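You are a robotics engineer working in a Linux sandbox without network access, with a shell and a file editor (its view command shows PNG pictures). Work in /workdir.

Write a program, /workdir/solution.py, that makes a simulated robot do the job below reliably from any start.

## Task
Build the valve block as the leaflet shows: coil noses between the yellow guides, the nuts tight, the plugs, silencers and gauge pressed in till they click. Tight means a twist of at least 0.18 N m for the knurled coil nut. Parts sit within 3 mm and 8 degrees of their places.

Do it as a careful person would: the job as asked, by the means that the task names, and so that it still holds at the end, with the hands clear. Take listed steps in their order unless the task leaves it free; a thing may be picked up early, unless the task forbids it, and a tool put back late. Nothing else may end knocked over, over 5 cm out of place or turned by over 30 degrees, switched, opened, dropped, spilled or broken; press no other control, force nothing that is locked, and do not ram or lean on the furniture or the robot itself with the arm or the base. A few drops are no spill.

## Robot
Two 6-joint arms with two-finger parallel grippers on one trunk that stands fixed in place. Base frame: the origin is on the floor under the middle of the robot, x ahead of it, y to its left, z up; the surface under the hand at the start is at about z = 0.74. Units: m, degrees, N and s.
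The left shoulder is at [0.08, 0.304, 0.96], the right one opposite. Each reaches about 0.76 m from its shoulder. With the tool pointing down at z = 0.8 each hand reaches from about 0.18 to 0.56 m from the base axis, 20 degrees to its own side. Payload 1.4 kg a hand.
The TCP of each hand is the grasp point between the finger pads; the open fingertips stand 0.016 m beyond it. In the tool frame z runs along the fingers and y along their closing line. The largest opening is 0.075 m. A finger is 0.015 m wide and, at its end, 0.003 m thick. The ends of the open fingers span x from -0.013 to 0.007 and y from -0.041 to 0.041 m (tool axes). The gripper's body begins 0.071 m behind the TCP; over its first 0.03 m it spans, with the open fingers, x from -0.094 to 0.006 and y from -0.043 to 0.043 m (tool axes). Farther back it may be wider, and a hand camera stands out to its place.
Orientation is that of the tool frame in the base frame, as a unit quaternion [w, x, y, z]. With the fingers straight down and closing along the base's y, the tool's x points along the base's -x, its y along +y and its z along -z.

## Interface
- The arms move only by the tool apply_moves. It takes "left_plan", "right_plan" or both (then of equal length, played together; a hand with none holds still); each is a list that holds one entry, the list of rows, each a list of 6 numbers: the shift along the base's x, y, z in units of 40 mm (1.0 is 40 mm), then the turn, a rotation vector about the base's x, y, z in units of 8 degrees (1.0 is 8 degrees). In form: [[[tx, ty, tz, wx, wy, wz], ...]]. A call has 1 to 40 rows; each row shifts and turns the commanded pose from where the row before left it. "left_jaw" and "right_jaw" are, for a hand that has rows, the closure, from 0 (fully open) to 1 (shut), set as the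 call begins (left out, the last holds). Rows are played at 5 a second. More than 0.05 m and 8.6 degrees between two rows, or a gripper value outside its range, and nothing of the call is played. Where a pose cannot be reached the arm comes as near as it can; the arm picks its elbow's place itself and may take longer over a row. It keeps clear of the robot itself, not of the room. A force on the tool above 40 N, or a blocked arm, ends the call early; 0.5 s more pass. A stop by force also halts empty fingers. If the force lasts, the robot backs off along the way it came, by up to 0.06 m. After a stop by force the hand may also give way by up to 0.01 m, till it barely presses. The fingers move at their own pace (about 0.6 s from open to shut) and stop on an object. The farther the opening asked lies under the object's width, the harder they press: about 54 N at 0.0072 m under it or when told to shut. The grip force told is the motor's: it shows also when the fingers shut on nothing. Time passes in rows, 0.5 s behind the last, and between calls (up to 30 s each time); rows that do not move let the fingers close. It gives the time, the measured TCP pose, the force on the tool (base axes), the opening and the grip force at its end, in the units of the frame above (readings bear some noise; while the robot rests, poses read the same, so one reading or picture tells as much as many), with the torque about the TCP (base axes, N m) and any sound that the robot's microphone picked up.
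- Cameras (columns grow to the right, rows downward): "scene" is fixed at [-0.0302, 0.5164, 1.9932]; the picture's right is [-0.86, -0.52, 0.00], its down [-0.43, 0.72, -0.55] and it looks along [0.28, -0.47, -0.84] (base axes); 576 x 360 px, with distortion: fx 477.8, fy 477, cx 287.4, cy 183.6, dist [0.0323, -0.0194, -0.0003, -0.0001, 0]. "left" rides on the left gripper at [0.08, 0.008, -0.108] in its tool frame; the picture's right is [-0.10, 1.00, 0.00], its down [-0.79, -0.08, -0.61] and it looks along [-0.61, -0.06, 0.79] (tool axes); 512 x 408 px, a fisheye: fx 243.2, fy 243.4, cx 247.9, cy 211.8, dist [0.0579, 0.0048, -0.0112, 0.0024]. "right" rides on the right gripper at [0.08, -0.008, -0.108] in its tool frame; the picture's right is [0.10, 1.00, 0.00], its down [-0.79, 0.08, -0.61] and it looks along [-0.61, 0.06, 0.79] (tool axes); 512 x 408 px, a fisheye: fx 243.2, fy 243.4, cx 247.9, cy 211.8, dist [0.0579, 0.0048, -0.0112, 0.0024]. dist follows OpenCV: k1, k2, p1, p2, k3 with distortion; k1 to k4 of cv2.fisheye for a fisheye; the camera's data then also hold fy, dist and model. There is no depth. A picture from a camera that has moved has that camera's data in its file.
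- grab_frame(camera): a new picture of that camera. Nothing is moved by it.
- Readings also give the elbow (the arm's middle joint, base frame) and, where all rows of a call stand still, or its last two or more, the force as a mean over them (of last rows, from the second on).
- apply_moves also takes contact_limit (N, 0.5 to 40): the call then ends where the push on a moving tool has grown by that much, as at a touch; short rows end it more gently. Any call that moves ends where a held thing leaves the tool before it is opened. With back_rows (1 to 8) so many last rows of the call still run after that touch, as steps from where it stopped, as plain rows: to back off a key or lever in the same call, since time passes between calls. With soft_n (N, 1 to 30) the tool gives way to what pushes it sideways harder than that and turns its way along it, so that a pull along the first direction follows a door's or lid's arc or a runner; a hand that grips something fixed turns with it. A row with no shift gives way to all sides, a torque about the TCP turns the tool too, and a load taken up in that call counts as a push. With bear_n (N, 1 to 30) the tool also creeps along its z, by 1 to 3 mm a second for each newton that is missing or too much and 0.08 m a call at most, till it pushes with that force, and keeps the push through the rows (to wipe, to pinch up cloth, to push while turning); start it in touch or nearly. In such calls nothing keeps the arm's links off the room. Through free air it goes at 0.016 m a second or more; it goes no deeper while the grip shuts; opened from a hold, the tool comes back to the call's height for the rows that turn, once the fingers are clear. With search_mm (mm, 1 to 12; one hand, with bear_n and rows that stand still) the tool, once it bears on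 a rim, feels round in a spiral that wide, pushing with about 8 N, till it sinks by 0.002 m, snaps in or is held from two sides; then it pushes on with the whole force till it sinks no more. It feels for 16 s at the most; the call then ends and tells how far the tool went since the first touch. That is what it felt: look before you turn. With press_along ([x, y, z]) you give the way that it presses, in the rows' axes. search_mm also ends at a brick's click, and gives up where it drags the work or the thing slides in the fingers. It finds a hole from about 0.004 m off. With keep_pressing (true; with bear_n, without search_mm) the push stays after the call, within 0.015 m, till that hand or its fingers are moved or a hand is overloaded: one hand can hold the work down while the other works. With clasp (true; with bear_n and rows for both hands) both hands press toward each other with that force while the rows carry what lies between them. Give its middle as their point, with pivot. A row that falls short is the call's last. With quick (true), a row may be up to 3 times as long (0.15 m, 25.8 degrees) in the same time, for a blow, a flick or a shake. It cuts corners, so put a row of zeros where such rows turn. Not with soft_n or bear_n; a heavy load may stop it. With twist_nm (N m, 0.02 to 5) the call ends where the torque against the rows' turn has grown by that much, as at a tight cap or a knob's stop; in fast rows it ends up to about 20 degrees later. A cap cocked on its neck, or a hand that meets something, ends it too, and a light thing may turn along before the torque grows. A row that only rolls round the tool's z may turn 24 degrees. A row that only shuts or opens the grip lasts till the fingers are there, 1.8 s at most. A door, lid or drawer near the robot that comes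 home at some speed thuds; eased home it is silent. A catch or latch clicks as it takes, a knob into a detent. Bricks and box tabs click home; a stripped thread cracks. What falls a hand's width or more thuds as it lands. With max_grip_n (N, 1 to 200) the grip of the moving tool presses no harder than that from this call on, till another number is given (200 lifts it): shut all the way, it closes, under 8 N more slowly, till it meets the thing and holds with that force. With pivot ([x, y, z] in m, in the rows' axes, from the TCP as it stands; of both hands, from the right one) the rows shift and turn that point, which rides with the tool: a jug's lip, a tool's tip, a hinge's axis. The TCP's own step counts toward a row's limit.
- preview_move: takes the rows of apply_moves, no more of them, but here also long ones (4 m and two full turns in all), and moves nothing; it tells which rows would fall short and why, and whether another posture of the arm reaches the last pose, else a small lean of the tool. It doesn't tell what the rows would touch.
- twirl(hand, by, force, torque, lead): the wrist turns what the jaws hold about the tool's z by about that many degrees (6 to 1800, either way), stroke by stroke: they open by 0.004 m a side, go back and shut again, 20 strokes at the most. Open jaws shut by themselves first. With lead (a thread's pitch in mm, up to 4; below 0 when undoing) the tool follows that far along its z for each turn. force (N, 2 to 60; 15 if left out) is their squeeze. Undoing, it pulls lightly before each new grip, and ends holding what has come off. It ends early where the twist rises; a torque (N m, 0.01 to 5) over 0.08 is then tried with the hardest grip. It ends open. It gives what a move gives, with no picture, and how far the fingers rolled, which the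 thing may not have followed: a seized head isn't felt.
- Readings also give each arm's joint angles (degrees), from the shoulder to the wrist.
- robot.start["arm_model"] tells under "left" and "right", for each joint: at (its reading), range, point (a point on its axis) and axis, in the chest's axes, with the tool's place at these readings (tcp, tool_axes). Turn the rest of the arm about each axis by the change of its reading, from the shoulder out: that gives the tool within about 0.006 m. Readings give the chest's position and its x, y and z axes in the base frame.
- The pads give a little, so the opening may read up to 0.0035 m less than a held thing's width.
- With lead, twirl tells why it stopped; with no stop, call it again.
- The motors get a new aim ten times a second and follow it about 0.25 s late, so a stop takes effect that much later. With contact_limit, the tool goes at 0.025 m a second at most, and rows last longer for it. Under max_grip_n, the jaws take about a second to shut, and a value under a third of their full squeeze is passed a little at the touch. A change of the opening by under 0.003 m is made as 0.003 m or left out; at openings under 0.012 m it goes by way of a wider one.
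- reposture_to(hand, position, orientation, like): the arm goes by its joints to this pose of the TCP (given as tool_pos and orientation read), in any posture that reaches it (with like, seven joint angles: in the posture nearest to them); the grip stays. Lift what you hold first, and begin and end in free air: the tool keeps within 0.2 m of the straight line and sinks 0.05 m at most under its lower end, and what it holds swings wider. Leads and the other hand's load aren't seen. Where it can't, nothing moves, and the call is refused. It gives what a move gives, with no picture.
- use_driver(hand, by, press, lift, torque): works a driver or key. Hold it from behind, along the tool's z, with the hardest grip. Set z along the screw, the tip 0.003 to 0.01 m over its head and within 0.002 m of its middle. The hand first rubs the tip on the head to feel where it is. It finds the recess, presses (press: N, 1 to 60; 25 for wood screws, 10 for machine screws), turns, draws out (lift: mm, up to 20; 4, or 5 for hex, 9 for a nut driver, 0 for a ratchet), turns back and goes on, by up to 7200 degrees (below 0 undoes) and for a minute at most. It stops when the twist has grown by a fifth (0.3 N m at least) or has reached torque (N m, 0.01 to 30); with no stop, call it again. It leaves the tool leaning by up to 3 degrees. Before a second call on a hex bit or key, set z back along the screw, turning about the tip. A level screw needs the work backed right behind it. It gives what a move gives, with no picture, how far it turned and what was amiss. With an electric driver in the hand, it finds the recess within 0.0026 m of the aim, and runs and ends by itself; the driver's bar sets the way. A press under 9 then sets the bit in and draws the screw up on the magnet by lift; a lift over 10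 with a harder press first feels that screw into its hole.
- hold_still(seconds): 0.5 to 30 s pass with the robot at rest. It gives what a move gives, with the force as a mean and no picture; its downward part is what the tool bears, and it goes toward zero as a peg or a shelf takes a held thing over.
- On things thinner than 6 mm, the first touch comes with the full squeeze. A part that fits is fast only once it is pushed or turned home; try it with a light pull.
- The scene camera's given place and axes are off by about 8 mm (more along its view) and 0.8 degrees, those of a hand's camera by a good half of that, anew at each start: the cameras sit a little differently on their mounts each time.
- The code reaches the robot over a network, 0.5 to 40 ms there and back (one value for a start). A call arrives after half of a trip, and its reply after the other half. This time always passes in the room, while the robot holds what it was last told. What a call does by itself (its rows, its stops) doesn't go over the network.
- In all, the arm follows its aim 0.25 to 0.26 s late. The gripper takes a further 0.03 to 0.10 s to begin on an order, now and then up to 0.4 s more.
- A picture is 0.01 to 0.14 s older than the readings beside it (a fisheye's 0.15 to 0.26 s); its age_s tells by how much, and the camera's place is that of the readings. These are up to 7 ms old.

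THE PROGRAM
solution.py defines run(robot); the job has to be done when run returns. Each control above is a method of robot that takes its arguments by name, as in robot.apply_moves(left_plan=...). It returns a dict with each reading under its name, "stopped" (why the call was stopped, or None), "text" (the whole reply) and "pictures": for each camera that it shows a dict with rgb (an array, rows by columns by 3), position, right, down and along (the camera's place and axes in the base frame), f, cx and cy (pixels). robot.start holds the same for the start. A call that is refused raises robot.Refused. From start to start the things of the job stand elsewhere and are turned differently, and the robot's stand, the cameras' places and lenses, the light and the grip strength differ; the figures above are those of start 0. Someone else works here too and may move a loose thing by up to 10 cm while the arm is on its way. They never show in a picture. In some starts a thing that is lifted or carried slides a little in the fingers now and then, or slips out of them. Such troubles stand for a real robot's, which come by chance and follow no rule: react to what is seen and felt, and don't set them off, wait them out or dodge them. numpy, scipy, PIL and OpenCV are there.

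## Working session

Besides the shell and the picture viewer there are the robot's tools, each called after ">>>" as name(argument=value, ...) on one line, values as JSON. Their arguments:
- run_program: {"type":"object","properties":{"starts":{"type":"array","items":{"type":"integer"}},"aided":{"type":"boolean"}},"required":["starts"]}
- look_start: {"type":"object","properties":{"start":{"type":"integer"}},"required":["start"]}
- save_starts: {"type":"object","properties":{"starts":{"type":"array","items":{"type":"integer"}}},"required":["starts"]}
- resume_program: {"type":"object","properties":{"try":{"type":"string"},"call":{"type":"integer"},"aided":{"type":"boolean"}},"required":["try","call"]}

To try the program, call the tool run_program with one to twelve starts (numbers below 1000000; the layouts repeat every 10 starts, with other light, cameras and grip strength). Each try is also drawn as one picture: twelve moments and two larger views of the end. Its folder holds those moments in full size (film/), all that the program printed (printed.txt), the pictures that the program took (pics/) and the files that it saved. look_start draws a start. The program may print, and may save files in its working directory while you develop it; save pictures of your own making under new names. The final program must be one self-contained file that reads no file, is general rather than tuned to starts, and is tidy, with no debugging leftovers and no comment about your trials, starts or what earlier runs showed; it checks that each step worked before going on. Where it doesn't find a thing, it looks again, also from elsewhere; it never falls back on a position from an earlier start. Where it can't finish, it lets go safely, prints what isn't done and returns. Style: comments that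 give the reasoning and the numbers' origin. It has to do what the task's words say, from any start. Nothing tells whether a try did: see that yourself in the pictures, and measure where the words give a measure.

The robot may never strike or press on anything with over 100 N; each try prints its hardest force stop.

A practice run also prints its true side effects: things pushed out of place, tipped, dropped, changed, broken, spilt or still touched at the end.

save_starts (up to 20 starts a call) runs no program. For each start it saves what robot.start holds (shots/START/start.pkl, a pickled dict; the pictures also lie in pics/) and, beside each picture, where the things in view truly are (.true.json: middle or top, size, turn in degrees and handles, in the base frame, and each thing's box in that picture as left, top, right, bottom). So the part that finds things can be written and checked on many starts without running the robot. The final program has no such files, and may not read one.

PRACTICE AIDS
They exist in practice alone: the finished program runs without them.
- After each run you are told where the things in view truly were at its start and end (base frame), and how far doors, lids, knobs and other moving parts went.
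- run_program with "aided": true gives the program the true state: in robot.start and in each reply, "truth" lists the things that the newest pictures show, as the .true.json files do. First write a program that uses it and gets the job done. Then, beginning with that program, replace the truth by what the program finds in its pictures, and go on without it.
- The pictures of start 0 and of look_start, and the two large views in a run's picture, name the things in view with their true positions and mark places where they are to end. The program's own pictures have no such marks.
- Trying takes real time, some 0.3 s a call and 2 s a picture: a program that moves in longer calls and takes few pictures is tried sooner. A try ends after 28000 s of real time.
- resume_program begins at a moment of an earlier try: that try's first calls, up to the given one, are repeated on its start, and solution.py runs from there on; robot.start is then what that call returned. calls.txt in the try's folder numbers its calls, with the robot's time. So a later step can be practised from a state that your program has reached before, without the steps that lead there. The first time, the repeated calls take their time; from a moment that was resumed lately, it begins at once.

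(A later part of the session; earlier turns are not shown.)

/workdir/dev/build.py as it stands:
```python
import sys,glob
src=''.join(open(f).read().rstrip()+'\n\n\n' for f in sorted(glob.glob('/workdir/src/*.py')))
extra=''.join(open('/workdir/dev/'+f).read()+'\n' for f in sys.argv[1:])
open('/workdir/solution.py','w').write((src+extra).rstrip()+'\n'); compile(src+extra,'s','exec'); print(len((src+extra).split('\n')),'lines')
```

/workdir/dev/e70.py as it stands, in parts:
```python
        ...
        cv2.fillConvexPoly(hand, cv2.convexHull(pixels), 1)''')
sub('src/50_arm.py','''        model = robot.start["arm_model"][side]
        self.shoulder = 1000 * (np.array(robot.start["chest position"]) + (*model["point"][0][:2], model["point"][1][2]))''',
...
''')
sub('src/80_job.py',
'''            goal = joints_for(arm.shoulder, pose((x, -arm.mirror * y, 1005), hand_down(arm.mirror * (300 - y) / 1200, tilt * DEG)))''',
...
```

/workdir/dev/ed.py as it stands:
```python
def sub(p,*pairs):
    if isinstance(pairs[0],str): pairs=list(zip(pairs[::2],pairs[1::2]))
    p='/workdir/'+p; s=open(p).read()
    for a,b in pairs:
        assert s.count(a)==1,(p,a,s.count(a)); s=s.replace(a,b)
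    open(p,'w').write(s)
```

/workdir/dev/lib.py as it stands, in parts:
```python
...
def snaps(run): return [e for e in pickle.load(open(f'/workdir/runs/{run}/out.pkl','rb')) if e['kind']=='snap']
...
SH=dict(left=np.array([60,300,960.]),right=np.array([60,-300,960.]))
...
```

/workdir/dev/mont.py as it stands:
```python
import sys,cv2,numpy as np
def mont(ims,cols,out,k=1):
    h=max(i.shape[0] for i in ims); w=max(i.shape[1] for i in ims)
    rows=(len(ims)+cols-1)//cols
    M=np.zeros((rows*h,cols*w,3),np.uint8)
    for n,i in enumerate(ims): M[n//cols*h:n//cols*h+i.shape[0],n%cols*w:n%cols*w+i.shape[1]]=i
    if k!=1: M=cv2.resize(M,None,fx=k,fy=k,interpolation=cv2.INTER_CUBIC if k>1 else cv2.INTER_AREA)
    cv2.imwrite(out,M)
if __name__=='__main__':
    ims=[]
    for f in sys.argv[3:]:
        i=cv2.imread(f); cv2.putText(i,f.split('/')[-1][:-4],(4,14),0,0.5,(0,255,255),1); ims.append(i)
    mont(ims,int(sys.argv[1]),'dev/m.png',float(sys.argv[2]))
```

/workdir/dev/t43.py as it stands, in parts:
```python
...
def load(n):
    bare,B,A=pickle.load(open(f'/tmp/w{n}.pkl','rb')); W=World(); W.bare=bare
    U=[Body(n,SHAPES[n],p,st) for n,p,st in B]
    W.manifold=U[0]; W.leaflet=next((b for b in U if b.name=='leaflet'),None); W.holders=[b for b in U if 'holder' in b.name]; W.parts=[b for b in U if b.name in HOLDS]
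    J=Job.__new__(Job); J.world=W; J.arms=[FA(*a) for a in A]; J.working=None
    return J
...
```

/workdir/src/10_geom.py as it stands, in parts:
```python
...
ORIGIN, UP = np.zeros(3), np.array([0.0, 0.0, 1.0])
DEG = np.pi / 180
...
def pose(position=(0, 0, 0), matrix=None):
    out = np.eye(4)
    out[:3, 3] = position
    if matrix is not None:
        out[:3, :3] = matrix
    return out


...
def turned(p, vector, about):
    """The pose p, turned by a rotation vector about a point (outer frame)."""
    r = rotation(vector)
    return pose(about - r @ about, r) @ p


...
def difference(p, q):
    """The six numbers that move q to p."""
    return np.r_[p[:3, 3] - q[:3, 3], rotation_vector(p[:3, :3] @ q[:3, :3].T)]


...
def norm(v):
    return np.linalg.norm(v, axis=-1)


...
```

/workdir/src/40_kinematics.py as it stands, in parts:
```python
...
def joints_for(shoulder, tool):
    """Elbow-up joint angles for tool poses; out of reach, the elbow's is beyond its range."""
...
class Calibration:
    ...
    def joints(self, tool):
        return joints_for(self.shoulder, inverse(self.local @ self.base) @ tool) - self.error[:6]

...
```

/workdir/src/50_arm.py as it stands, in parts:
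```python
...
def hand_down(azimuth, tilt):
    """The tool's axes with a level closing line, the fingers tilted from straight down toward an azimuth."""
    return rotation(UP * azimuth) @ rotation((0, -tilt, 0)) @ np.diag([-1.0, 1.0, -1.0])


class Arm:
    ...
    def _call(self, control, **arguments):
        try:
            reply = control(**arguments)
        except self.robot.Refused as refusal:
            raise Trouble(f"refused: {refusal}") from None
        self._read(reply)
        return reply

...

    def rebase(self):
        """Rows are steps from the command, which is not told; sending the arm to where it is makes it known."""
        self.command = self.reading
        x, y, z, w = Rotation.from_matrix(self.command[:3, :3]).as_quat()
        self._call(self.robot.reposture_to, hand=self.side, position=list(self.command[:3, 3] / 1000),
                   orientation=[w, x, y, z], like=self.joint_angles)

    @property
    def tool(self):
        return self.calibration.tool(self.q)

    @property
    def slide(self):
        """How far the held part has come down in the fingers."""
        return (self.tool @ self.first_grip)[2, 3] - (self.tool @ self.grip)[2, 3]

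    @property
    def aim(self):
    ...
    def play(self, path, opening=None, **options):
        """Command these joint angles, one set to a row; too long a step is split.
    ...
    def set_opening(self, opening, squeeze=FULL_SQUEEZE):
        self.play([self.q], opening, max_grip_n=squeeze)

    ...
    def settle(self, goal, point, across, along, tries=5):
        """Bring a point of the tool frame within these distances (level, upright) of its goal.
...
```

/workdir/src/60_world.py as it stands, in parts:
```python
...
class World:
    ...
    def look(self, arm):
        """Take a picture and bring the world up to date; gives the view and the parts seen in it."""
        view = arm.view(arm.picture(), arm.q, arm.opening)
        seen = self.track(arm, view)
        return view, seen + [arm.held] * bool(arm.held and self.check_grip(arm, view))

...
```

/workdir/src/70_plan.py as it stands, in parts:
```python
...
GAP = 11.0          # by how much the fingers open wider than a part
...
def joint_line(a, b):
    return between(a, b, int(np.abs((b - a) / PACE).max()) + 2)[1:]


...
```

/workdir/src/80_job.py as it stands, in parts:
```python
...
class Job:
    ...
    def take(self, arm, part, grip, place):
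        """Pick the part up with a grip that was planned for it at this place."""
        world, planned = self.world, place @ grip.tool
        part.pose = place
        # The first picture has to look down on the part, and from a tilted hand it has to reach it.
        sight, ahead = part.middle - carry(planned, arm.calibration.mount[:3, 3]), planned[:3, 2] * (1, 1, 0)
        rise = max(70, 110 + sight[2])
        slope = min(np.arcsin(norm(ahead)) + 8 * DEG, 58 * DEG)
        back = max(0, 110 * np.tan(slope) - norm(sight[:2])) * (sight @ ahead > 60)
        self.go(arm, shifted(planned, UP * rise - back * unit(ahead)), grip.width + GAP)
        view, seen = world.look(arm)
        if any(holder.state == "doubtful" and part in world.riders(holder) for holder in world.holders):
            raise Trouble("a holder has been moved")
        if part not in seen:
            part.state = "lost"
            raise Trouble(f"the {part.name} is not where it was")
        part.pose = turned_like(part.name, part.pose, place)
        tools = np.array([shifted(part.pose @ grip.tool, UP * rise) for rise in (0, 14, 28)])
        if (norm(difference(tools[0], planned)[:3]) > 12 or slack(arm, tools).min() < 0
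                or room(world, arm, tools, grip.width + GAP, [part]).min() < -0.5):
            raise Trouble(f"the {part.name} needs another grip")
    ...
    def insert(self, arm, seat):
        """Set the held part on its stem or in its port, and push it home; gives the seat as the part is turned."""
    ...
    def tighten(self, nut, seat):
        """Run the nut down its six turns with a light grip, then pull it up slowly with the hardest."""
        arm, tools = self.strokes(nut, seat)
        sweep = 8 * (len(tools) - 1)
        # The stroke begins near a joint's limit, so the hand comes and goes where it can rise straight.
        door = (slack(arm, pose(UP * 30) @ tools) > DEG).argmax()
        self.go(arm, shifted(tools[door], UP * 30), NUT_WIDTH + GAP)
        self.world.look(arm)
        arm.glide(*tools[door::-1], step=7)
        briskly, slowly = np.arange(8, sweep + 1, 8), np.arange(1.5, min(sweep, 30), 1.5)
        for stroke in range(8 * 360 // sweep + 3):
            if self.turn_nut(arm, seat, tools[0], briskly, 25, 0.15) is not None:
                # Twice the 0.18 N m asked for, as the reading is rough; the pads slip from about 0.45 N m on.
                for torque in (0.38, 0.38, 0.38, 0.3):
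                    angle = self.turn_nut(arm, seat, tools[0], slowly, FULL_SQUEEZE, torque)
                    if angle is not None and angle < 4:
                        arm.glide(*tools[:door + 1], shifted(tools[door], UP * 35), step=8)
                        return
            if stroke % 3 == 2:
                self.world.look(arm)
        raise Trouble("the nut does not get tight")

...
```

```bash
cd /workdir && ls runs/028_start65 | head; sed -n 250,262p runs/028_start65/calls.txt | cut -c1-400; cd dev && python3 - <<'E'
from lib import *
for run,lo,hi in (('028_start65',138,420),('028_start67',600,745),('027_start57',600,745)):
    S=pickle.load(open(f'/workdir/runs/{run}/snaps.pkl','rb'))
    print(run)
    for s in S:
        if lo<=s['n']<=hi: print(s['n'],s['side'],'q',s['q']/DEG,'tool',s['tool'][:3,3],'z',s['tool'][:3,2],'y',s['tool'][:3,1])
E
```

```text
calls.txt
film
film.png
log.txt
pics
printed.txt
snaps.pkl
solution.py
250 479.5 s apply_moves
251 480.8 s apply_moves
252 485.5 s apply_moves
253 486.5 s hold_still
254 486.5 s grab_frame
255 488.5 s apply_moves
256 489.9 s apply_moves
257 491.2 s apply_moves
258 492.5 s apply_moves
259 493.8 s apply_moves
260 495.1 s apply_moves
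261 496.0 s apply_moves
262 501.9 s apply_moves
028_start65
140 left q [-20.77  68.76  25.15  53.36 -24.15  29.53] tool [605.61  48.84 882.9 ] z [ 0.36 -0.54 -0.76] y [ 0.83  0.56 -0.01]
143 left q [-31.09  63.96  37.01  44.02  28.88 -35.44] tool [607.29  44.6  879.02] z [ 0.68  0.19 -0.71] y [-0.27  0.96  0.01]
170 left q [-31.1   63.69  43.16  37.47  28.83 -35.55] tool [608.4   43.49 855.64] z [ 0.68  0.19 -0.71] y [-0.27  0.96 -0.  ]
194 left q [-31.01  64.14  42.49  37.61  28.75 -35.35] tool [609.93  44.49 854.76] z [ 0.68  0.19 -0.7 ] y [-0.27  0.96 -0.  ]
222 left q [-31.24  64.62  41.73  38.17  29.16 -35.52] tool [609.51  42.88 853.86] z [ 0.68  0.19 -0.7 ] y [-0.27  0.96  0.  ]
254 left q [-31.05  64.6   41.72  38.27  28.97 -35.39] tool [609.76  44.64 853.92] z [ 0.68  0.19 -0.71] y [-0.27  0.96  0.  ]
283 left q [-31.07  64.2   42.68  37.2   28.94 -35.17] tool [610.25  43.91 853.86] z [ 0.69  0.19 -0.7 ] y [-0.27  0.96 -0.  ]
312 left q [-30.94  65.    41.03  38.25  29.03 -35.19] tool [611.64  44.74 853.93] z [ 0.69  0.19 -0.7 ] y [-0.27  0.96 -0.  ]
341 left q [-30.93  65.28  40.69  38.36  29.13 -35.17] tool [612.08  45.15 852.99] z [ 0.69  0.19 -0.7 ] y [-0.27  0.96  0.  ]
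373 left q [-30.91  66.03  39.39  38.86  29.08 -35.02] tool [613.65  45.   852.45] z [ 0.69  0.19 -0.7 ] y [-0.27  0.96  0.  ]
406 left q [-21.14  68.9   26.8   45.08 -26.89  29.72] tool [624.07  31.16 888.87] z [ 0.41 -0.61 -0.68] y [0.85 0.53 0.04]
409 left q [-31.09  64.43  36.02  44.88  28.87 -35.64] tool [606.61  44.7  878.78] z [ 0.67  0.2  -0.71] y [-0.27  0.96  0.01]
028_start67
607 left q [-25.09  63.84  26.43  80.91 -11.29  56.19] tool [537.04  84.34 886.81] z [ 0.02 -0.24 -0.97] y [ 0.99  0.15 -0.01]
610 left q [-28.59  58.98  36.92  75.19  24.5  -74.58] tool [542.37  78.26 884.93] z [ 0.28  0.31 -0.91] y [-0.74  0.67  0.  ]
635 left q [-28.94  61.89  37.72  74.94  24.91 -83.59] tool [541.68  76.28 856.52] z [ 0.24  0.35 -0.91] y [-0.83  0.56 -0.01]
665 left q [-29.03  62.72  36.02  75.99  24.73 -83.73] tool [541.85  74.75 856.63] z [ 0.24  0.34 -0.91] y [-0.83  0.56 -0.  ]
693 left q [-29.17  62.89  35.82  75.99  24.88 -83.33] tool [541.49  73.99 856.15] z [ 0.24  0.35 -0.91] y [-0.82  0.57 -0.  ]
725 left q [-29.42  63.63  34.06  77.02  24.84 -83.59] tool [541.49  71.13 857.3 ] z [ 0.24  0.34 -0.91] y [-0.82  0.57 -0.  ]
737 left q [-28.95  65.17  26.37  83.64  25.26 -76.84] tool [535.65  79.26 877.25] z [ 0.23  0.35 -0.91] y [-0.76  0.64  0.06]
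740 left q [-35.19  62.68  35.04  80.24  45.05 -90.25] tool [538.88  77.36 879.76] z [ 0.39  0.59 -0.71] y [-0.83  0.56  0.01]
027_start57
612 left q [-28.92  61.55  34.69  63.6   36.73 -62.4 ] tool [595.38  90.84 890.17] z [ 0.5   0.41 -0.77] y [-0.64  0.77 -0.01]
615 left q [ 21.1   51.13  63.66  49.97   6.72 -18.57] tool [523.33 479.37 834.65] z [ 0.18  0.17 -0.97] y [-0.66  0.75  0.01]
618 left q [ 21.18  52.19  69.47  41.71   6.07 -18.32] tool [525.54 478.8  801.76] z [ 0.21  0.17 -0.96] y [-0.65  0.76 -0.01]
621 left q [ 22.    53.39  74.04  34.58   4.19 -18.39] tool [525.32 479.88 774.24] z [ 0.24  0.15 -0.96] y [-0.66  0.75 -0.05]
628 left q [-25.27  59.12  39.4   68.33   9.67 -37.5 ] tool [539.82  80.57 871.27] z [ 0.24  0.07 -0.97] y [-0.24  0.97  0.01]
632 left q [-25.28  59.24  40.81  66.79   9.67 -37.51] tool [540.32  80.34 864.17] z [ 0.24  0.07 -0.97] y [-0.24  0.97  0.01]
645 left q [-25.1   64.12  24.16  82.31 -12.32  64.7 ] tool [542.32  80.74 894.55] z [ 0.02 -0.26 -0.97] y [1.   0.   0.02]
648 left q [-28.4   58.96  37.65  74.83  24.51 -74.46] tool [541.61  80.24 882.64] z [ 0.28  0.32 -0.91] y [-0.75  0.67  0.01]
677 left q [-28.84  62.76  36.04  75.81  25.12 -83.4 ] tool [543.    76.24 857.07] z [ 0.24  0.35 -0.91] y [-0.83  0.56 -0.01]
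709 left q [-28.85  63.51  34.86  76.28  25.02 -83.26] tool [544.02  76.16 856.06] z [ 0.24  0.35 -0.91] y [-0.83  0.56 -0.  ]
722 left q [-28.6   67.15  22.82  82.63  24.39 -68.66] tool [542.47  78.71 876.42] z [ 0.26  0.32 -0.91] y [-0.68  0.73  0.07]
725 left q [-28.66  48.28  49.35  63.49  18.93 -45.95] tool [534.69  73.31 920.59] z [ 0.39  0.16 -0.91] y [-0.35  0.94  0.01]
729 left q [-35.34  62.59  34.72  80.34  45.12 -90.44] tool [539.49  75.77 883.3 ] z [ 0.39  0.59 -0.71] y [-0.83  0.56 -0.  ]
```

```bash
cd /workdir/dev && cat > t70.py <<'E'
from lib import *
import re
for d in sorted(glob.glob('/workdir/runs/'+sys.argv[1]+'_start*')):
    S={s['n']:s for s in pickle.load(open(d+'/snaps.pkl','rb'))}
    cur=None; out=[]; prev=''
    for l in open(d+'/log.txt'):
        n=int(l[1:].split()[0]) if l.startswith('[') else None
        if '] strokes' in l: cur=[]; out.append(cur)
        elif cur is not None and ' look ' in l and 'TURN' in prev: cur.append(S[n])
        elif 'MEASURE' in l or 'TROUBLE' in l: cur=None
        prev=l
    for c in out:
        if len(c)>2:
            P=np.array([s['tool'][:3,3] for s in c]); 
            print(d[-7:],c[0]['side'][0],'elbow %.0f'%(c[0]['q'][2]/DEG),'q',(c[0]['q']/DEG).round().astype(int),'n',len(c),'drift',(P[-1]-P[0]).round(1),'%.1f'%norm(P[-1]-P[0]))
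E
python3 t70.py 028; python3 t70.py 027
```

```text
start61 l elbow 39 q [-33  62  39  73  23 -73] n 4 drift [-1.7  0.3  0.3] 1.8
start61 l elbow 48 q [ -22   57   48   80    8 -112] n 3 drift [-0.7  0.9  1. ] 1.5
start61 l elbow 74 q [ -13   44   74   63   -1 -110] n 3 drift [-1.7 -3.3  0.4] 3.7
start63 l elbow 41 q [-33  61  41  69  28 -77] n 5 drift [ 1.  -4.2 -1.5] 4.5
start63 l elbow 42 q [-25  60  42  79  20 -95] n 4 drift [-2.2  1.7  1.5] 3.2
start63 l elbow 61 q [ -13   50   61   71    5 -115] n 3 drift [-3.   0.1 -0.7] 3.0
start64 l elbow 41 q [-36  67  41  39  43 -44] n 7 drift [-0.   0.8 -2. ] 2.2
start64 r elbow 42 q [ 21  62  42  53  35 -56] n 6 drift [-2.2 -0.1  2.5] 3.3
start64 r elbow 38 q [ 22  62  38  73  24 -77] n 4 drift [-1.3 -2.4  0.3] 2.8
start65 l elbow 43 q [-31  64  43  37  29 -36] n 8 drift [ 5.3  1.5 -3.2] 6.3
start65 l elbow 41 q [-38  64  41  48  36 -51] n 6 drift [-2.7 -2.  -3.5] 4.9
start65 r elbow 36 q [ 25  63  36  71  29 -69] n 5 drift [ 1.3 -4.2  0.3] 4.4
start67 l elbow 47 q [-25  61  47  36  32 -39] n 8 drift [-2.6 -3.5 -2.7] 5.1
start67 l elbow 45 q [-29  60  45  55  37 -63] n 5 drift [1.2 2.9 2. ] 3.8
start67 l elbow 38 q [-29  62  38  75  25 -84] n 4 drift [-0.2 -5.2  0.8] 5.2
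start69 r elbow 51 q [  13   55   51   75   10 -108] n 3 drift [-1.   1.7  0.5] 2.0
start51 l elbow 39 q [-34  62  39  72  27 -74] n 4 drift [ 3.2 -1.5 -1.3] 3.8
start51 l elbow 47 q [ -22   58   47   81    8 -112] n 3 drift [ 1.1 -1.1 -0.5] 1.6
start51 l elbow 73 q [ -13   44   73   64   -1 -110] n 3 drift [-0.3  0.9 -0.1] 1.0
start52 r elbow 79 q [  23   41   79   59    1 -114] n 3 drift [ 2.3 -3.3  3.6] 5.4
start53 l elbow 35 q [-31  64  35  74  23 -76] n 5 drift [-5.4  1.6  3.8] 6.8
start53 l elbow 40 q [-24  61  40  79  19 -95] n 4 drift [-0.6  1.8 -0.4] 2.0
start53 l elbow 60 q [ -13   51   60   72    4 -115] n 3 drift [-0.2  1.2  1.3] 1.8
start54 l elbow 39 q [-36  68  39  39  43 -43] n 7 drift [-3.4  4.9 -2.6] 6.5
start54 l elbow 46 q [-43  66  46  36  50 -48] n 7 drift [3.3 6.4 1.2] 7.3
start54 r elbow 38 q [ 22  62  38  73  25 -77] n 4 drift [-1.4 -3.6  2.4] 4.5
start55 l elbow 42 q [-31  64  42  38  29 -36] n 9 drift [-3.4 -0.3 -1.3] 3.7
start55 l elbow 44 q [-37  63  44  46  36 -50] n 3 drift [-0.2  0.5  1. ] 1.1
start55 l elbow 42 q [-34  63  42  47  20 -35] n 5 drift [ 0.2 -0.4 -0.3] 0.6
start55 r elbow 44 q [ 23  60  44  66  35 -71] n 4 drift [0.9 1.8 0.6] 2.1
start57 l elbow 48 q [-25  61  48  35  32 -39] n 7 drift [-1.6  0.9  2.5] 3.1
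start57 l elbow 45 q [-29  60  45  54  37 -62] n 5 drift [2.5 1.9 1. ] 3.3
start59 r elbow 51 q [  13   55   51   74   10 -108] n 3 drift [-3.7  1.6 -1.3] 4.2
```

```bash
cd /workdir && cat > dev/xf.py <<'E'
def run(robot):
    np.set_printoptions(precision=2,suppress=True,linewidth=200)
    arm=Arm(robot,'left')
    c=np.array([450.,150,950])
    t0=pose(c,hand_down(20*DEG,30*DEG))@pose(-UP*9)
    g=joints_for(arm.shoulder,t0); arm.play([*joint_line(arm.q,g),g,g])
    def cyc(n,twist,grip,settle):
        out=[]
        for k in range(n):
            if settle: arm.settle(t0,ORIGIN,.3,.3,2)
            if grip: arm.set_opening(25,25); arm.play([arm.q]*2)
            st=arm.tool if grip else t0
            p=arm.calibration.joints(np.array([turned(st,-UP*a*DEG,c) for a in range(8,81,8)]))
            arm.play([*p,p[-1]],**(dict(twist_nm=3) if twist else {}))
            if grip: arm.set_opening(37)
            arm.play(arm.calibration.joints(np.array([turned(t0,-UP*a*DEG,c) for a in (*range(80,0,-8),0,0,0)])))
            out.append(difference(arm.reading,t0)[:3])
        print(twist,grip,settle,' '.join(str(o.round(1)) for o in out[::2]))
    def resync():
        x, y, z, w = Rotation.from_matrix(arm.command[:3, :3]).as_quat()
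        arm._call(robot.reposture_to,hand='left',position=list(arm.command[:3,3]/1000),orientation=[w,x,y,z],like=arm.joint_angles)
        print(' resync',difference(arm.reading,t0)[:3].round(1))
    for a in ((0,0,0),(1,0,0),(0,1,0),(0,0,1)):
        cyc(13,*a); resync()
E
python3 dev/build.py xf.py
```

```text
2284 lines
```

>>> run_program(starts=[1], aided=true)

```text
start 1: the program ran to its end; ended at 387 s after 175 calls; force stops 0; side effects: none; picture: runs/029_start1/film.png
truly, at the start (base frame, m): valve manifold middle [0.53, 0.104, 0.791], turned 99.0 degrees; solenoid coil middle [0.598, 0.462, 0.765], turned -70.0 degrees; solenoid coil middle [0.618, 0.406, 0.765], turned -70.0 degrees; solenoid coil middle [0.639, 0.349, 0.765], turned -70.0 degrees; knurled coil nut middle [0.541, 0.462, 0.758], turned -47.0 degrees; knurled coil nut middle [0.556, 0.383, 0.758], turned -70.0 degrees; knurled coil nut middle [0.577, 0.327, 0.758], turned -70.0 degrees; indicator plug middle [0.435, -0.125, 0.764], turned -74.0 degrees; indicator plug middle [0.452, -0.182, 0.764], turned -74.0 degrees; indicator plug middle [0.469, -0.24, 0.764], turned -74.0 degrees; silencer middle [0.498, -0.106, 0.773], turned -74.0 degrees; silencer middle [0.515, -0.163, 0.773], turned -74.0 degrees; pressure gauge middle [0.532, -0.221, 0.771], turned -74.0 degrees; fittings holder middle [0.486, -0.172, 0.752], turned -74.0 degrees; solenoid holder middle [0.59, 0.396, 0.749], turned -70.0 degrees
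truly, at the end (base frame, m): valve manifold middle [0.53, 0.104, 0.791], turned 99.0 degrees; solenoid coil middle [0.598, 0.462, 0.765], turned -70.0 degrees; solenoid coil middle [0.618, 0.406, 0.765], turned -70.0 degrees; solenoid coil middle [0.639, 0.349, 0.765], turned -70.0 degrees; knurled coil nut middle [0.541, 0.462, 0.758], turned -47.0 degrees; knurled coil nut middle [0.556, 0.383, 0.758], turned -70.0 degrees; knurled coil nut middle [0.577, 0.327, 0.758], turned -70.0 degrees; indicator plug middle [0.435, -0.125, 0.764], turned -74.0 degrees; indicator plug middle [0.452, -0.182, 0.764], turned -74.0 degrees; indicator plug middle [0.469, -0.24, 0.764], turned -74.0 degrees; silencer middle [0.498, -0.106, 0.773], turned -74.0 degrees; silencer middle [0.515, -0.163, 0.773], turned -74.0 degrees; pressure gauge middle [0.532, -0.221, 0.771], turned -74.0 degrees; solenoid holder middle [0.59, 0.396, 0.749], turned -70.0 degrees; fittings holder middle [0.486, -0.172, 0.752], turned -74.0 degrees; leaflet middle [0.841, 0.163, 0.873], turned -92.0 degrees
0 0 0 [-0.5  0.   0.3] [-0.5  0.4 -0.7] [-0.3  0.3 -0.4] [-0.1 -0.4  0.5] [0.7 0.2 0.4] [-0.5  0.4  0.1] [-0.3  0.4  1.1]
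 resync [-0.3  0.5  1.1]
1 0 0 [ 0.   0.1 -0.1] [0.1 0.8 0.2] [ 0.2 -0.2 -0.3] [0.7 0.5 0.2] [-0.3  0.5  0.7] [-0.2  0.6  0.2] [0.  0.6 0.8]
 resync [0.1 0.6 0.8]
0 1 0 [ 0.   0.4 -0.4] [-0.3  0.8  0. ] [0.2 0.6 0.6] [-0.4  0.1  0.1] [-1.1  0.3  1.4] [-0.7 -0.1  1.2] [-0.3  0.   0.9]
 resync [-0.3  0.   0.9]
0 0 1 [-0.6  0.4  0.5] [0.7 0.1 1.5] [0.5 0.3 0.1] [-0.1  0.1  0.8] [0.2 0.3 0.3] [-0.5  0.7  0.7] [-0.1  0.4  1.2]
 resync [-0.1  0.3  1.2]
```

```bash
cd /workdir && cat dev/lg.sh; sed -n 155,440p runs/028_start65/log.txt | grep TEXT | cut -d']' -f2 | sort | uniq -c | sort -rn | head; cat runs/02[78]*/log.txt | grep TEXT | cut -d']' -f2 | sed -E 's/[0-9.-]+/N/g' | sort | uniq -c | sort -rn | head -20 | cut -c1-330
```

```text
#!/bin/bash
# lg.sh run from to [width]
awk -v a=$2 -v b=$3 '{n=substr($1,2)+0; if ($1 ~ /^\[/ && n>=a && n<=b) print}' /workdir/runs/$1/log.txt | sed -E 's/ +/ /g; s/\[ /[/g; s/ \]/]/g' | cut -c1-${4:-170}
      1     TEXT apply_moves stopped in row 16 (left hand): the held thing left the tool; the commanded pose is now the measured one
    507     TEXT apply_moves stops so far: N, the hardest at N N
    155     TEXT hold_still stops so far: N, the hardest at N N
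    112     TEXT apply_moves stopped in row N (right hand): the torque grew by the amount asked; the commanded pose is now the measured one
     96     TEXT apply_moves heard: snap
     71     TEXT apply_moves stopped in row N (left hand): the torque grew by the amount asked; the commanded pose is now the measured one
     15     TEXT apply_moves heard: snap | stops so far: N, the hardest at N N
     14     TEXT reposture_to stops so far: N, the hardest at N N
     14     TEXT apply_moves the right tool went since the first touch: [N, N, N
     12     TEXT apply_moves stops so far: N
      9     TEXT apply_moves the left tool went since the first touch: [N, N, N
      6     TEXT apply_moves stops so far: N, the hardest at N N | stopped in row N (left hand): the torque grew by the amount asked; the commanded pose is now the measured one
      2     TEXT hold_still stops so far: N
      2     TEXT apply_moves stops so far: N, the hardest at N N | stopped in row N (right hand): the force on the tool passed its limit at N N (the readings are from after the stop); the commanded pose is now the measured one
      2     TEXT apply_moves stops so far: N, the hardest at N N | stopped in row N (left hand): the force on the tool passed its limit at N N (the readings are from after the stop); the commanded pose is now the measured one
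      2     TEXT apply_moves stopped in row N (left hand): the held thing left the tool; the commanded pose is now the measured one
      1     TEXT reposture_to stops so far: N
      1     TEXT apply_moves stopped in row N (right hand): the held thing left the tool; the commanded pose is now the measured one
      1     TEXT apply_moves heard: snap | stops so far: N
```

```bash
cd /workdir && dev/lg.sh 028_start65 140 400 170 | grep -E "play l (13|11) " | awk '{printf "%s %s %s %s %s | ", $1,$5,$7,$8,$9; if ($5==13) print ""}'
```

```text
[150 11 [610.3 50.9 850.] | [152 13 [607.6 43.3 854.] | 
[155 11 [611. 49.6 853.1] | [157 13 [608.1 43.6 854.6] | 
[165 11 [610.6 51.4 852.9] | [167 13 [608.2 43.2 856.2] | 
[174 11 [610.5 47.6 851.3] | [176 13 [608.4 42.8 855.] | 
[180 11 [611.1 49.5 851.] | [182 13 [609.6 43.5 854.4] | 
[190 11 [611.7 47.8 858.1] | [192 13 [609.8 43.8 854.9] | 
[198 11 [611.4 48.8 852.] | [200 13 [609.7 43.7 854.4] | 
[208 11 [612.7 47.3 858.6] | [210 13 [610. 43.7 853.9] | 
[218 11 [612.4 48.6 853.5] | [220 13 [609.2 43.3 853.7] | 
[230 11 [613.3 46.1 859.1] | [232 13 [609.6 43.8 853.6] | 
[240 11 [614.1 44.4 858.7] | [242 13 [610.2 43.3 854.8] | 
[250 11 [611.9 48.4 854.6] | [252 13 [609.9 44.5 853.9] | 
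[262 11 [613.1 46.9 856.8] | [264 13 [610.9 44.1 853.7] | 
[269 11 [612. 49.6 853.5] | [271 13 [610.4 45.1 850.2] | 
[279 11 [612.9 47.6 851.8] | [281 13 [610.4 44.1 853.9] | 
[288 11 [612.1 47.8 852.2] | [290 13 [610.9 44.2 853.1] | 
[298 11 [611.7 49.4 854.] | [300 13 [611. 44.9 853.8] | 
[308 11 [613.3 44.7 856.9] | [320 11 [611.6 46. 854.3] | [327 11 [611.9 48.7 851.9] | [329 13 [612.7 45.1 852.8] | 
[337 11 [614.2 44. 853.6] | [339 13 [612. 44.9 852.9] | 
[349 11 [613.9 45.6 853.4] | [359 11 [615.4 42.2 854.] | [361 13 [613.5 45.3 852.7] | 
[369 11 [614.7 43.1 850.9] | [381 11 [615.1 41.4 855.4] | [391 11 [613.7 45.5 851.4] | [393 13 [613.9 44.7 852.4] | 
```

```bash
cd /workdir && python3 - <<'E'
import sys; sys.path.insert(0,'dev')
from ed import sub
sub('dev/xf.py','c=np.array([450.,150,950])','c=np.array([655.,25,930])','hand_down(20*DEG,30*DEG)','hand_down(15*DEG,45*DEG)',
"    for a in ((0,0,0),(1,0,0),(0,1,0),(0,0,1)):\n        cyc(13,*a); resync()","    print(g/DEG)\n    for a in ((0,0,0),(0,0,0),(1,1,1),(1,1,1)):\n        cyc(21,*a); resync()")
E
python3 dev/build.py xf.py; cd dev; python3 - <<'E'
from lib import *
c=np.array([655.,25,930]); t0=pose(c,hand_down(15*DEG,45*DEG))@pose(-UP*9)
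for a in (0,40,80): print(joints_for(SH['left'],turned(t0,-UP*a*DEG,c))/DEG)
E
```

```text
2285 lines
[-30.6   79.67  -4.94  70.29  30.35 -35.83]
[-24.77  71.3   11.38  52.32  -0.16   0.16]
[-18.97  79.84  -5.27  70.66 -30.59  36.24]
```

```bash
cd /workdir && sed -i 's/c=np.array(\[655.,25,930\])/c=np.array([612.,44,900])/' dev/xf.py && python3 dev/build.py xf.py; cd dev; python3 - <<'E'
from lib import *
c=np.array([612.,44,900]); t0=pose(c,hand_down(15*DEG,45*DEG))@pose(-UP*9)
for a in (0,40,80): print(joints_for(SH['left'],turned(t0,-UP*a*DEG,c))/DEG)
E
```

```text
2285 lines
[-31.19  59.4   39.51  46.4   30.68 -36.39]
[-24.86  47.11  64.05  23.84  -0.1    0.1 ]
[-18.55  59.62  39.08  46.74 -30.83  36.65]
```

>>> run_program(starts=[1], aided=true)

```text
start 1: the program ran to its end; ended at 1013 s after 384 calls; force stops 0; side effects: none; picture: runs/030_start1/film.png
truly, at the start (base frame, m): valve manifold middle [0.53, 0.104, 0.791], turned 99.0 degrees; solenoid coil middle [0.598, 0.462, 0.765], turned -70.0 degrees; solenoid coil middle [0.618, 0.406, 0.765], turned -70.0 degrees; solenoid coil middle [0.639, 0.349, 0.765], turned -70.0 degrees; knurled coil nut middle [0.541, 0.462, 0.758], turned -47.0 degrees; knurled coil nut middle [0.556, 0.383, 0.758], turned -70.0 degrees; knurled coil nut middle [0.577, 0.327, 0.758], turned -70.0 degrees; indicator plug middle [0.435, -0.125, 0.764], turned -74.0 degrees; indicator plug middle [0.452, -0.182, 0.764], turned -74.0 degrees; indicator plug middle [0.469, -0.24, 0.764], turned -74.0 degrees; silencer middle [0.498, -0.106, 0.773], turned -74.0 degrees; silencer middle [0.515, -0.163, 0.773], turned -74.0 degrees; pressure gauge middle [0.532, -0.221, 0.771], turned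 -74.0 degrees; fittings holder middle [0.486, -0.172, 0.752], turned -74.0 degrees; solenoid holder middle [0.59, 0.396, 0.749], turned -70.0 degrees
truly, at the end (base frame, m): valve manifold middle [0.53, 0.104, 0.791], turned 99.0 degrees; solenoid coil middle [0.598, 0.462, 0.765], turned -70.0 degrees; solenoid coil middle [0.618, 0.406, 0.765], turned -70.0 degrees; solenoid coil middle [0.639, 0.349, 0.765], turned -70.0 degrees; knurled coil nut middle [0.541, 0.462, 0.758], turned -47.0 degrees; knurled coil nut middle [0.556, 0.383, 0.758], turned -70.0 degrees; knurled coil nut middle [0.577, 0.327, 0.758], turned -70.0 degrees; indicator plug middle [0.435, -0.125, 0.764], turned -74.0 degrees; indicator plug middle [0.452, -0.182, 0.764], turned -74.0 degrees; indicator plug middle [0.469, -0.24, 0.764], turned -74.0 degrees; silencer middle [0.498, -0.106, 0.773], turned -74.0 degrees; silencer middle [0.515, -0.163, 0.773], turned -74.0 degrees; pressure gauge middle [0.532, -0.221, 0.771], turned -74.0 degrees; leaflet middle [0.841, 0.163, 0.873], turned -92.0 degrees; fittings holder middle [0.486, -0.172, 0.752], turned -74.0 degrees; solenoid holder middle [0.59, 0.396, 0.749], turned -70.0 degrees
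[-31.17  59.42  39.45  46.43  30.67 -36.38]
0 0 0 [0.8 0.6 2.4] [ 0.6 -0.1  1.4] [0.5 0.  2. ] [1.  0.6 1.1] [0.3 0.7 1.4] [-0.1  1.3  2.3] [0.6 0.3 3. ] [1.1 0.6 2.7] [0.4 0.3 3.3] [0.5 1.3 2.4] [0.6 0.9 3.1]
 resync [1.  0.4 3.1]
0 0 0 [0.3 0.4 2.8] [0.7 1.  3. ] [0.2 0.6 2.4] [0.5 0.7 2.7] [0.3 1.2 2.7] [-0.2  1.   2.9] [0.1 0.5 3.3] [-0.4  0.4  1.6] [0.7 0.4 3.1] [0.9 0.3 2.4] [0.  0.4 1.3]
 resync [0.  0.4 1. ]
1 1 1 [1.1 0.6 2.8] [0.1 0.7 2.6] [1.1 1.6 3.4] [1.6 0.2 3. ] [1.5 1.5 3.4] [1.5 2.6 2.9] [1.9 2.  4.3] [1.9 3.1 3.1] [1.9 3.8 2.6] [1.8 5.  3.2] [1.5 4.7 3.5]
 resync [0.9 1.2 3.1]
1 1 1 [0.8 0.7 3. ] [0.3 1.1 2.6] [0.2 1.4 3.2] [0.2 1.5 2.3] [-0.1  3.2  3. ] [0.3 2.8 1.7] [1.2 3.  4.1] [0.6 3.3 3.3] [1.3 4.  3.4] [1.  4.1 3.5] [1.7 4.3 3.4]
 resync [0.6 0.9 1.1]
```

```bash
cd /workdir && python3 - <<'E'
import sys; sys.path.insert(0,'dev')
from ed import sub
sub('src/50_arm.py','''    def rebase(self):
        """Rows are steps from the command, which is not told; sending the arm to where it is makes it known."""
        self.command = self.reading
''','''    def rebase(self, command=None):
        """Rows are steps from the command, which is not told; sending the arm to where it is makes it known."""
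        self.command = self.reading if command is None else command
''','''    @property
    def tool(self):
''','''    def restate(self):
        """The command creeps off the sum of the rows, by 0.2 mm in a nut's stroke; in free air it is put right."""
        with contextlib.suppress(Trouble):
            self.rebase(self.command)

    @property
    def tool(self):
''')
sub('src/80_job.py','''grip.width + GAP)
        view, seen = world.look(arm)
''','''grip.width + GAP)
        arm.restate()
        view, seen = world.look(arm)
''','''            if stroke % 3 == 2:
''','''            if stroke % 3 == 2:
                arm.restate()
''')
E
dev/lg.sh 028_start69 695 735 190 | grep -v "stops so far\|head pan"; echo; dev/lg.sh 028_start64 872 893 190 | grep -v "stops so far\|head pan"
```

```text
[695 1498] play r 4 foot [-0.7 -0.4 14.8] lean [-0.2 -0.1] yaw -0.0 F [1.5 1.3 0.4] w 14.4
[696 1500] play r 4 foot [-0.5 0.2 14.3] lean [-0.1 -0.2] yaw 0.0 F [2. 0.8 -1.5] w 14.4
[697 1501] play r 4 foot [-0. 0.7 13.5] lean [-0.1 -0.1] yaw -0.0 F [1.2 0.1 -0.7] w 14.4
[697 1501] press [392. -105. 818.] 6
[698 1504] play r 11 foot [1.5 -0.4 4.6] lean [-0.4 -0.5] yaw -0.0 F [0.1 -1.8 -1.7] w 14.4
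[698 1504] press [392. -105. 808.] 14
[699 1507] TEXT apply_moves heard: snap
[699 1507] play r 13 foot [0.6 0.3 -0.3] lean [-0.2 -0.3] yaw -0.0 F [-0.6 -0.1 2.8] w 14.4
[699 1507] let_go right placed
[700 1508] play r 1 foot [0.2 0.8 -1.3] lean [-0.3 -0.5] yaw 0.0 F [-1.2 -0.2 0.7] w 26.2
[701 1510] play r 7 tool [393. -106.2 836.6] F [0.1 0.3 -0.9] w 26.2
[703 1511] look ma0.64/626 seen 0 sh-1.00 tool [393. -105.7 836.3] ERR [0.1 0.2 -0.9] tilt 0 TRUE [-0. 0.5 -0.4] yaw 100 
[703 1511] MEASURE silencer -0.0 sh 0.67 ERR [0. -0.4 0.4] tilt 0 TRUE [-0. 0.5 -0.4] yaw 100
[703 1511] fit_part silencer [374. -141. 773.]
[703 1511] fetch silencer [374. -141. 773.]
[703 1511] take right silencer w15.6 tilt30 [632. -393. 750.]
[704 1518] play r 22 tool [636.2 -394. 858.3] F [-3.5 0.6 0.3] w 26.2
[706 1519] look fi0.68/455 si0.79/81 ga0.85/113 ma0.84/171 seen 2 sh0.79 tool [634.8 -394.5 858.9] ERR [-1.1 -0.2 0.] tilt 0 
[707 1521] play r 9 tool [634.5 -392.8 819.2] F [-0.1 -0.2 0.4] w 26.2
[709 1522] look si0.56/81 ga0.78/113 ma0.83/115 fi0.70/529 seen 2 sh0.56 tool [634.4 -394.7 819.5] ERR [-1.6 0.3 0.1] tilt 0 
[710 1525] play r 7 tool [635.8 -392.8 790.5] F [-2.5 -0.1 -0.3] w 26.2
[712 1526] look si0.51/75 ga0.67/113 ma0.76/54 fi0.65/564 seen 2 sh0.51 tool [635.5 -393.5 790.4] ERR [-1.4 0.5 0.1] tilt 0 
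[713 1527] play r 4 tool [635.6 -393.9 787.9] F [1.5 -0.5 -0.4] w 26.2
[714 1529] play r 4 tool [635.6 -393.5 787.9] F [-0.4 -0.2 0.5] w 26.2
[715 1530] play r 4 tool [635.7 -393.5 788.] F [0. 0.4 0.1] w 26.2
[716 1531] play r 4 tool [635.7 -393.5 788.] F [0. -0.8 0.4] w 26.2
[717 1533] play r 4 tool [635.6 -393.2 787.9] F [-0.3 0.5 -0.3] w 26.2
[717 1533] TROUBLE the hand does not get down to the silencer 
[717 1533] recover
[718 1533] play r 1 tool [637.5 -393.7 788.9] F [-0.9 -0.1 0.6] w 37.4
[719 1535] play r 6 tool [638.3 -394.6 812.2] F [-1.1 0.3 -1.5] w 37.4
[719 1535] fit_part silencer [374. -141. 773.]
[719 1535] fetch silencer [374. -141. 773.]
[719 1535] take right silencer w15.6 tilt30 [633. -393. 750.]
[720 1538] play r 6 tool [633.3 -393.6 855.6] F [-4.5 -0.1 -0.6] w 26.2
[722 1539] look fi0.68/424 si0.83/81 ga0.88/113 ma0.63/27 seen 2 sh0.83 tool [632.7 -393.7 855.5] ERR [-1.6 0.6 0.] tilt 0 
[723 1541] play r 8 tool [631.6 -393. 812.1] F [-0.5 0. -0.4] w 26.2
[725 1542] look si0.49/70 ga0.82/113 ma0.69/29 fi0.68/522 seen 2 sh0.49 tool [631.8 -393. 812.1] ERR [-1.5 0.8 0.] tilt 0 
[726 1544] play r 6 tool [633.1 -392.8 785.9] F [1.5 0.1 0.3] w 26.2
[728 1545] look si0.61/70 ga0.86/90 ma0.65/23 fi0.60/534 seen 2 sh0.61 tool [633.3 -392.8 785.9] ERR [-1.6 0.9 -0.1] tilt 0 
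[729 1547] play r 4 tool [634. -392.9 784.9] F [3. -0.1 -1.2] w 26.2
[730 1548] play r 4 tool [634. -392.8 784.9] F [2.5 -0.3 -1.] w 26.2
[731 1550] play r 4 tool [633.7 -393.2 784.4] F [3.8 -0.3 -0.6] w 26.2
[732 1551] play r 4 tool [633.6 -393.1 784.4] F [0.3 0.2 0.] w 26.2
[733 1552] play r 4 tool [633.5 -392.6 784.7] F [-0.9 0.3 0.4] w 26.2
[734 1554] play r 1 tool [633.5 -393.8 785.4] F [0.3 0.1 0.9] w 14.7
[735 1556] play r 8 tool [634.1 -393.8 803.5] F [-0.4 0. -0.1] w 14.4
[735 1556] insert right [374. -141. 773.]
[735 1556] carry_to right [374. -141. 773.] 27 0

[872 1931] play r 12 foot [0.7 0.9 0.5] lean [-0.2 0.] yaw 0.0 F [0.6 0.2 3.4] w 14.3
[872 1931] press [491. -104. 810.] 20
[873 1934] TEXT apply_moves heard: snap
[873 1934] play r 14 foot [0.9 0.8 -0.8] lean [-0.6 0.] yaw -0.0 F [0.5 -0.1 2.9] w 14.3
[873 1934] let_go right placed
[874 1935] play r 1 foot [0.6 0.6 0.7] lean [-0.4 -0.] yaw 0.0 F [5.6 1.3 0.1] w 26.2
[875 1937] play r 7 tool [490.9 -104.8 837.8] F [0.2 -0.2 -1.2] w 26.2
[877 1938] look fi0.00/8 ma0.58/719 seen 0 sh-1.00 tool [490.9 -104.6 838.1] ERR [1.2 0.2 1.1] tilt 0 TRUE [-0.8 0.4 -0.4] yaw 123 
[877 1938] MEASURE silencer -0.5 sh 0.56 ERR [0.8 -0.4 -0.1] tilt 0 TRUE [-0.8 0.4 -0.4] yaw 123
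[877 1938] fit_part silencer [457. -82. 773.]
[877 1938] fetch silencer [457. -82. 773.]
[877 1938] take right silencer w15.6 tilt25 [613. -218. 750.]
[878 1945] play r 14 tool [611.6 -217.1 858.8] F [-0.8 0.9 0.6] w 26.2
[880 1946] look fi0.69/324 si0.79/81 ga0.83/113 ma0.61/434 seen 2 sh0.79 tool [611.3 -216.6 859.1] ERR [1.5 0.5 0.] tilt 0 
[881 1949] play r 9 tool [613.7 -216.7 817.6] F [-1.6 0.3 0.4] w 26.2
[883 1950] look si0.65/78 ga0.85/112 ma0.53/353 fi0.77/429 seen 2 sh0.65 tool [614. -216.5 817.2] ERR [1.2 0.1 0.] tilt 0 
[884 1952] play r 7 tool [614.8 -216.8 789.9] F [0.2 0.3 0.6] w 26.2
[886 1953] look si0.80/80 ga0.79/112 ma0.54/295 fi0.65/460 seen 2 sh0.80 tool [615. -217.9 789.6] ERR [1.8 0.4 0.] tilt 0 
[887 1955] play r 4 tool [615. -218.4 789.6] F [0.3 -0.5 0.5] w 26.2
[888 1956] play r 4 tool [615.2 -218.1 789.5] F [0.6 -0.3 0.5] w 26.2
[889 1957] play r 4 tool [616.5 -218.1 790.2] F [3.3 0.4 0.3] w 26.2
[890 1959] play r 4 tool [616.4 -218. 789.9] F [-1.3 0. 0.3] w 26.2
[891 1960] play r 4 tool [616.4 -218. 789.9] F [0.6 -0.6 0.] w 26.2
[891 1960] TROUBLE the hand does not get down to the silencer 
[891 1960] recover
[892 1961] play r 1 tool [617.4 -218.5 790.4] F [-4.4 -0.9 0.1] w 37.2
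[893 1962] play r 6 tool [616. -219.1 813.7] F [0.2 0.2 -1.2] w 37.2
[893 1962] fit_part silencer [457. -82. 773.]
[893 1962] fetch silencer [457. -82. 773.]
[893 1962] take right silencer w15.6 tilt30 [614. -218. 750.]
```

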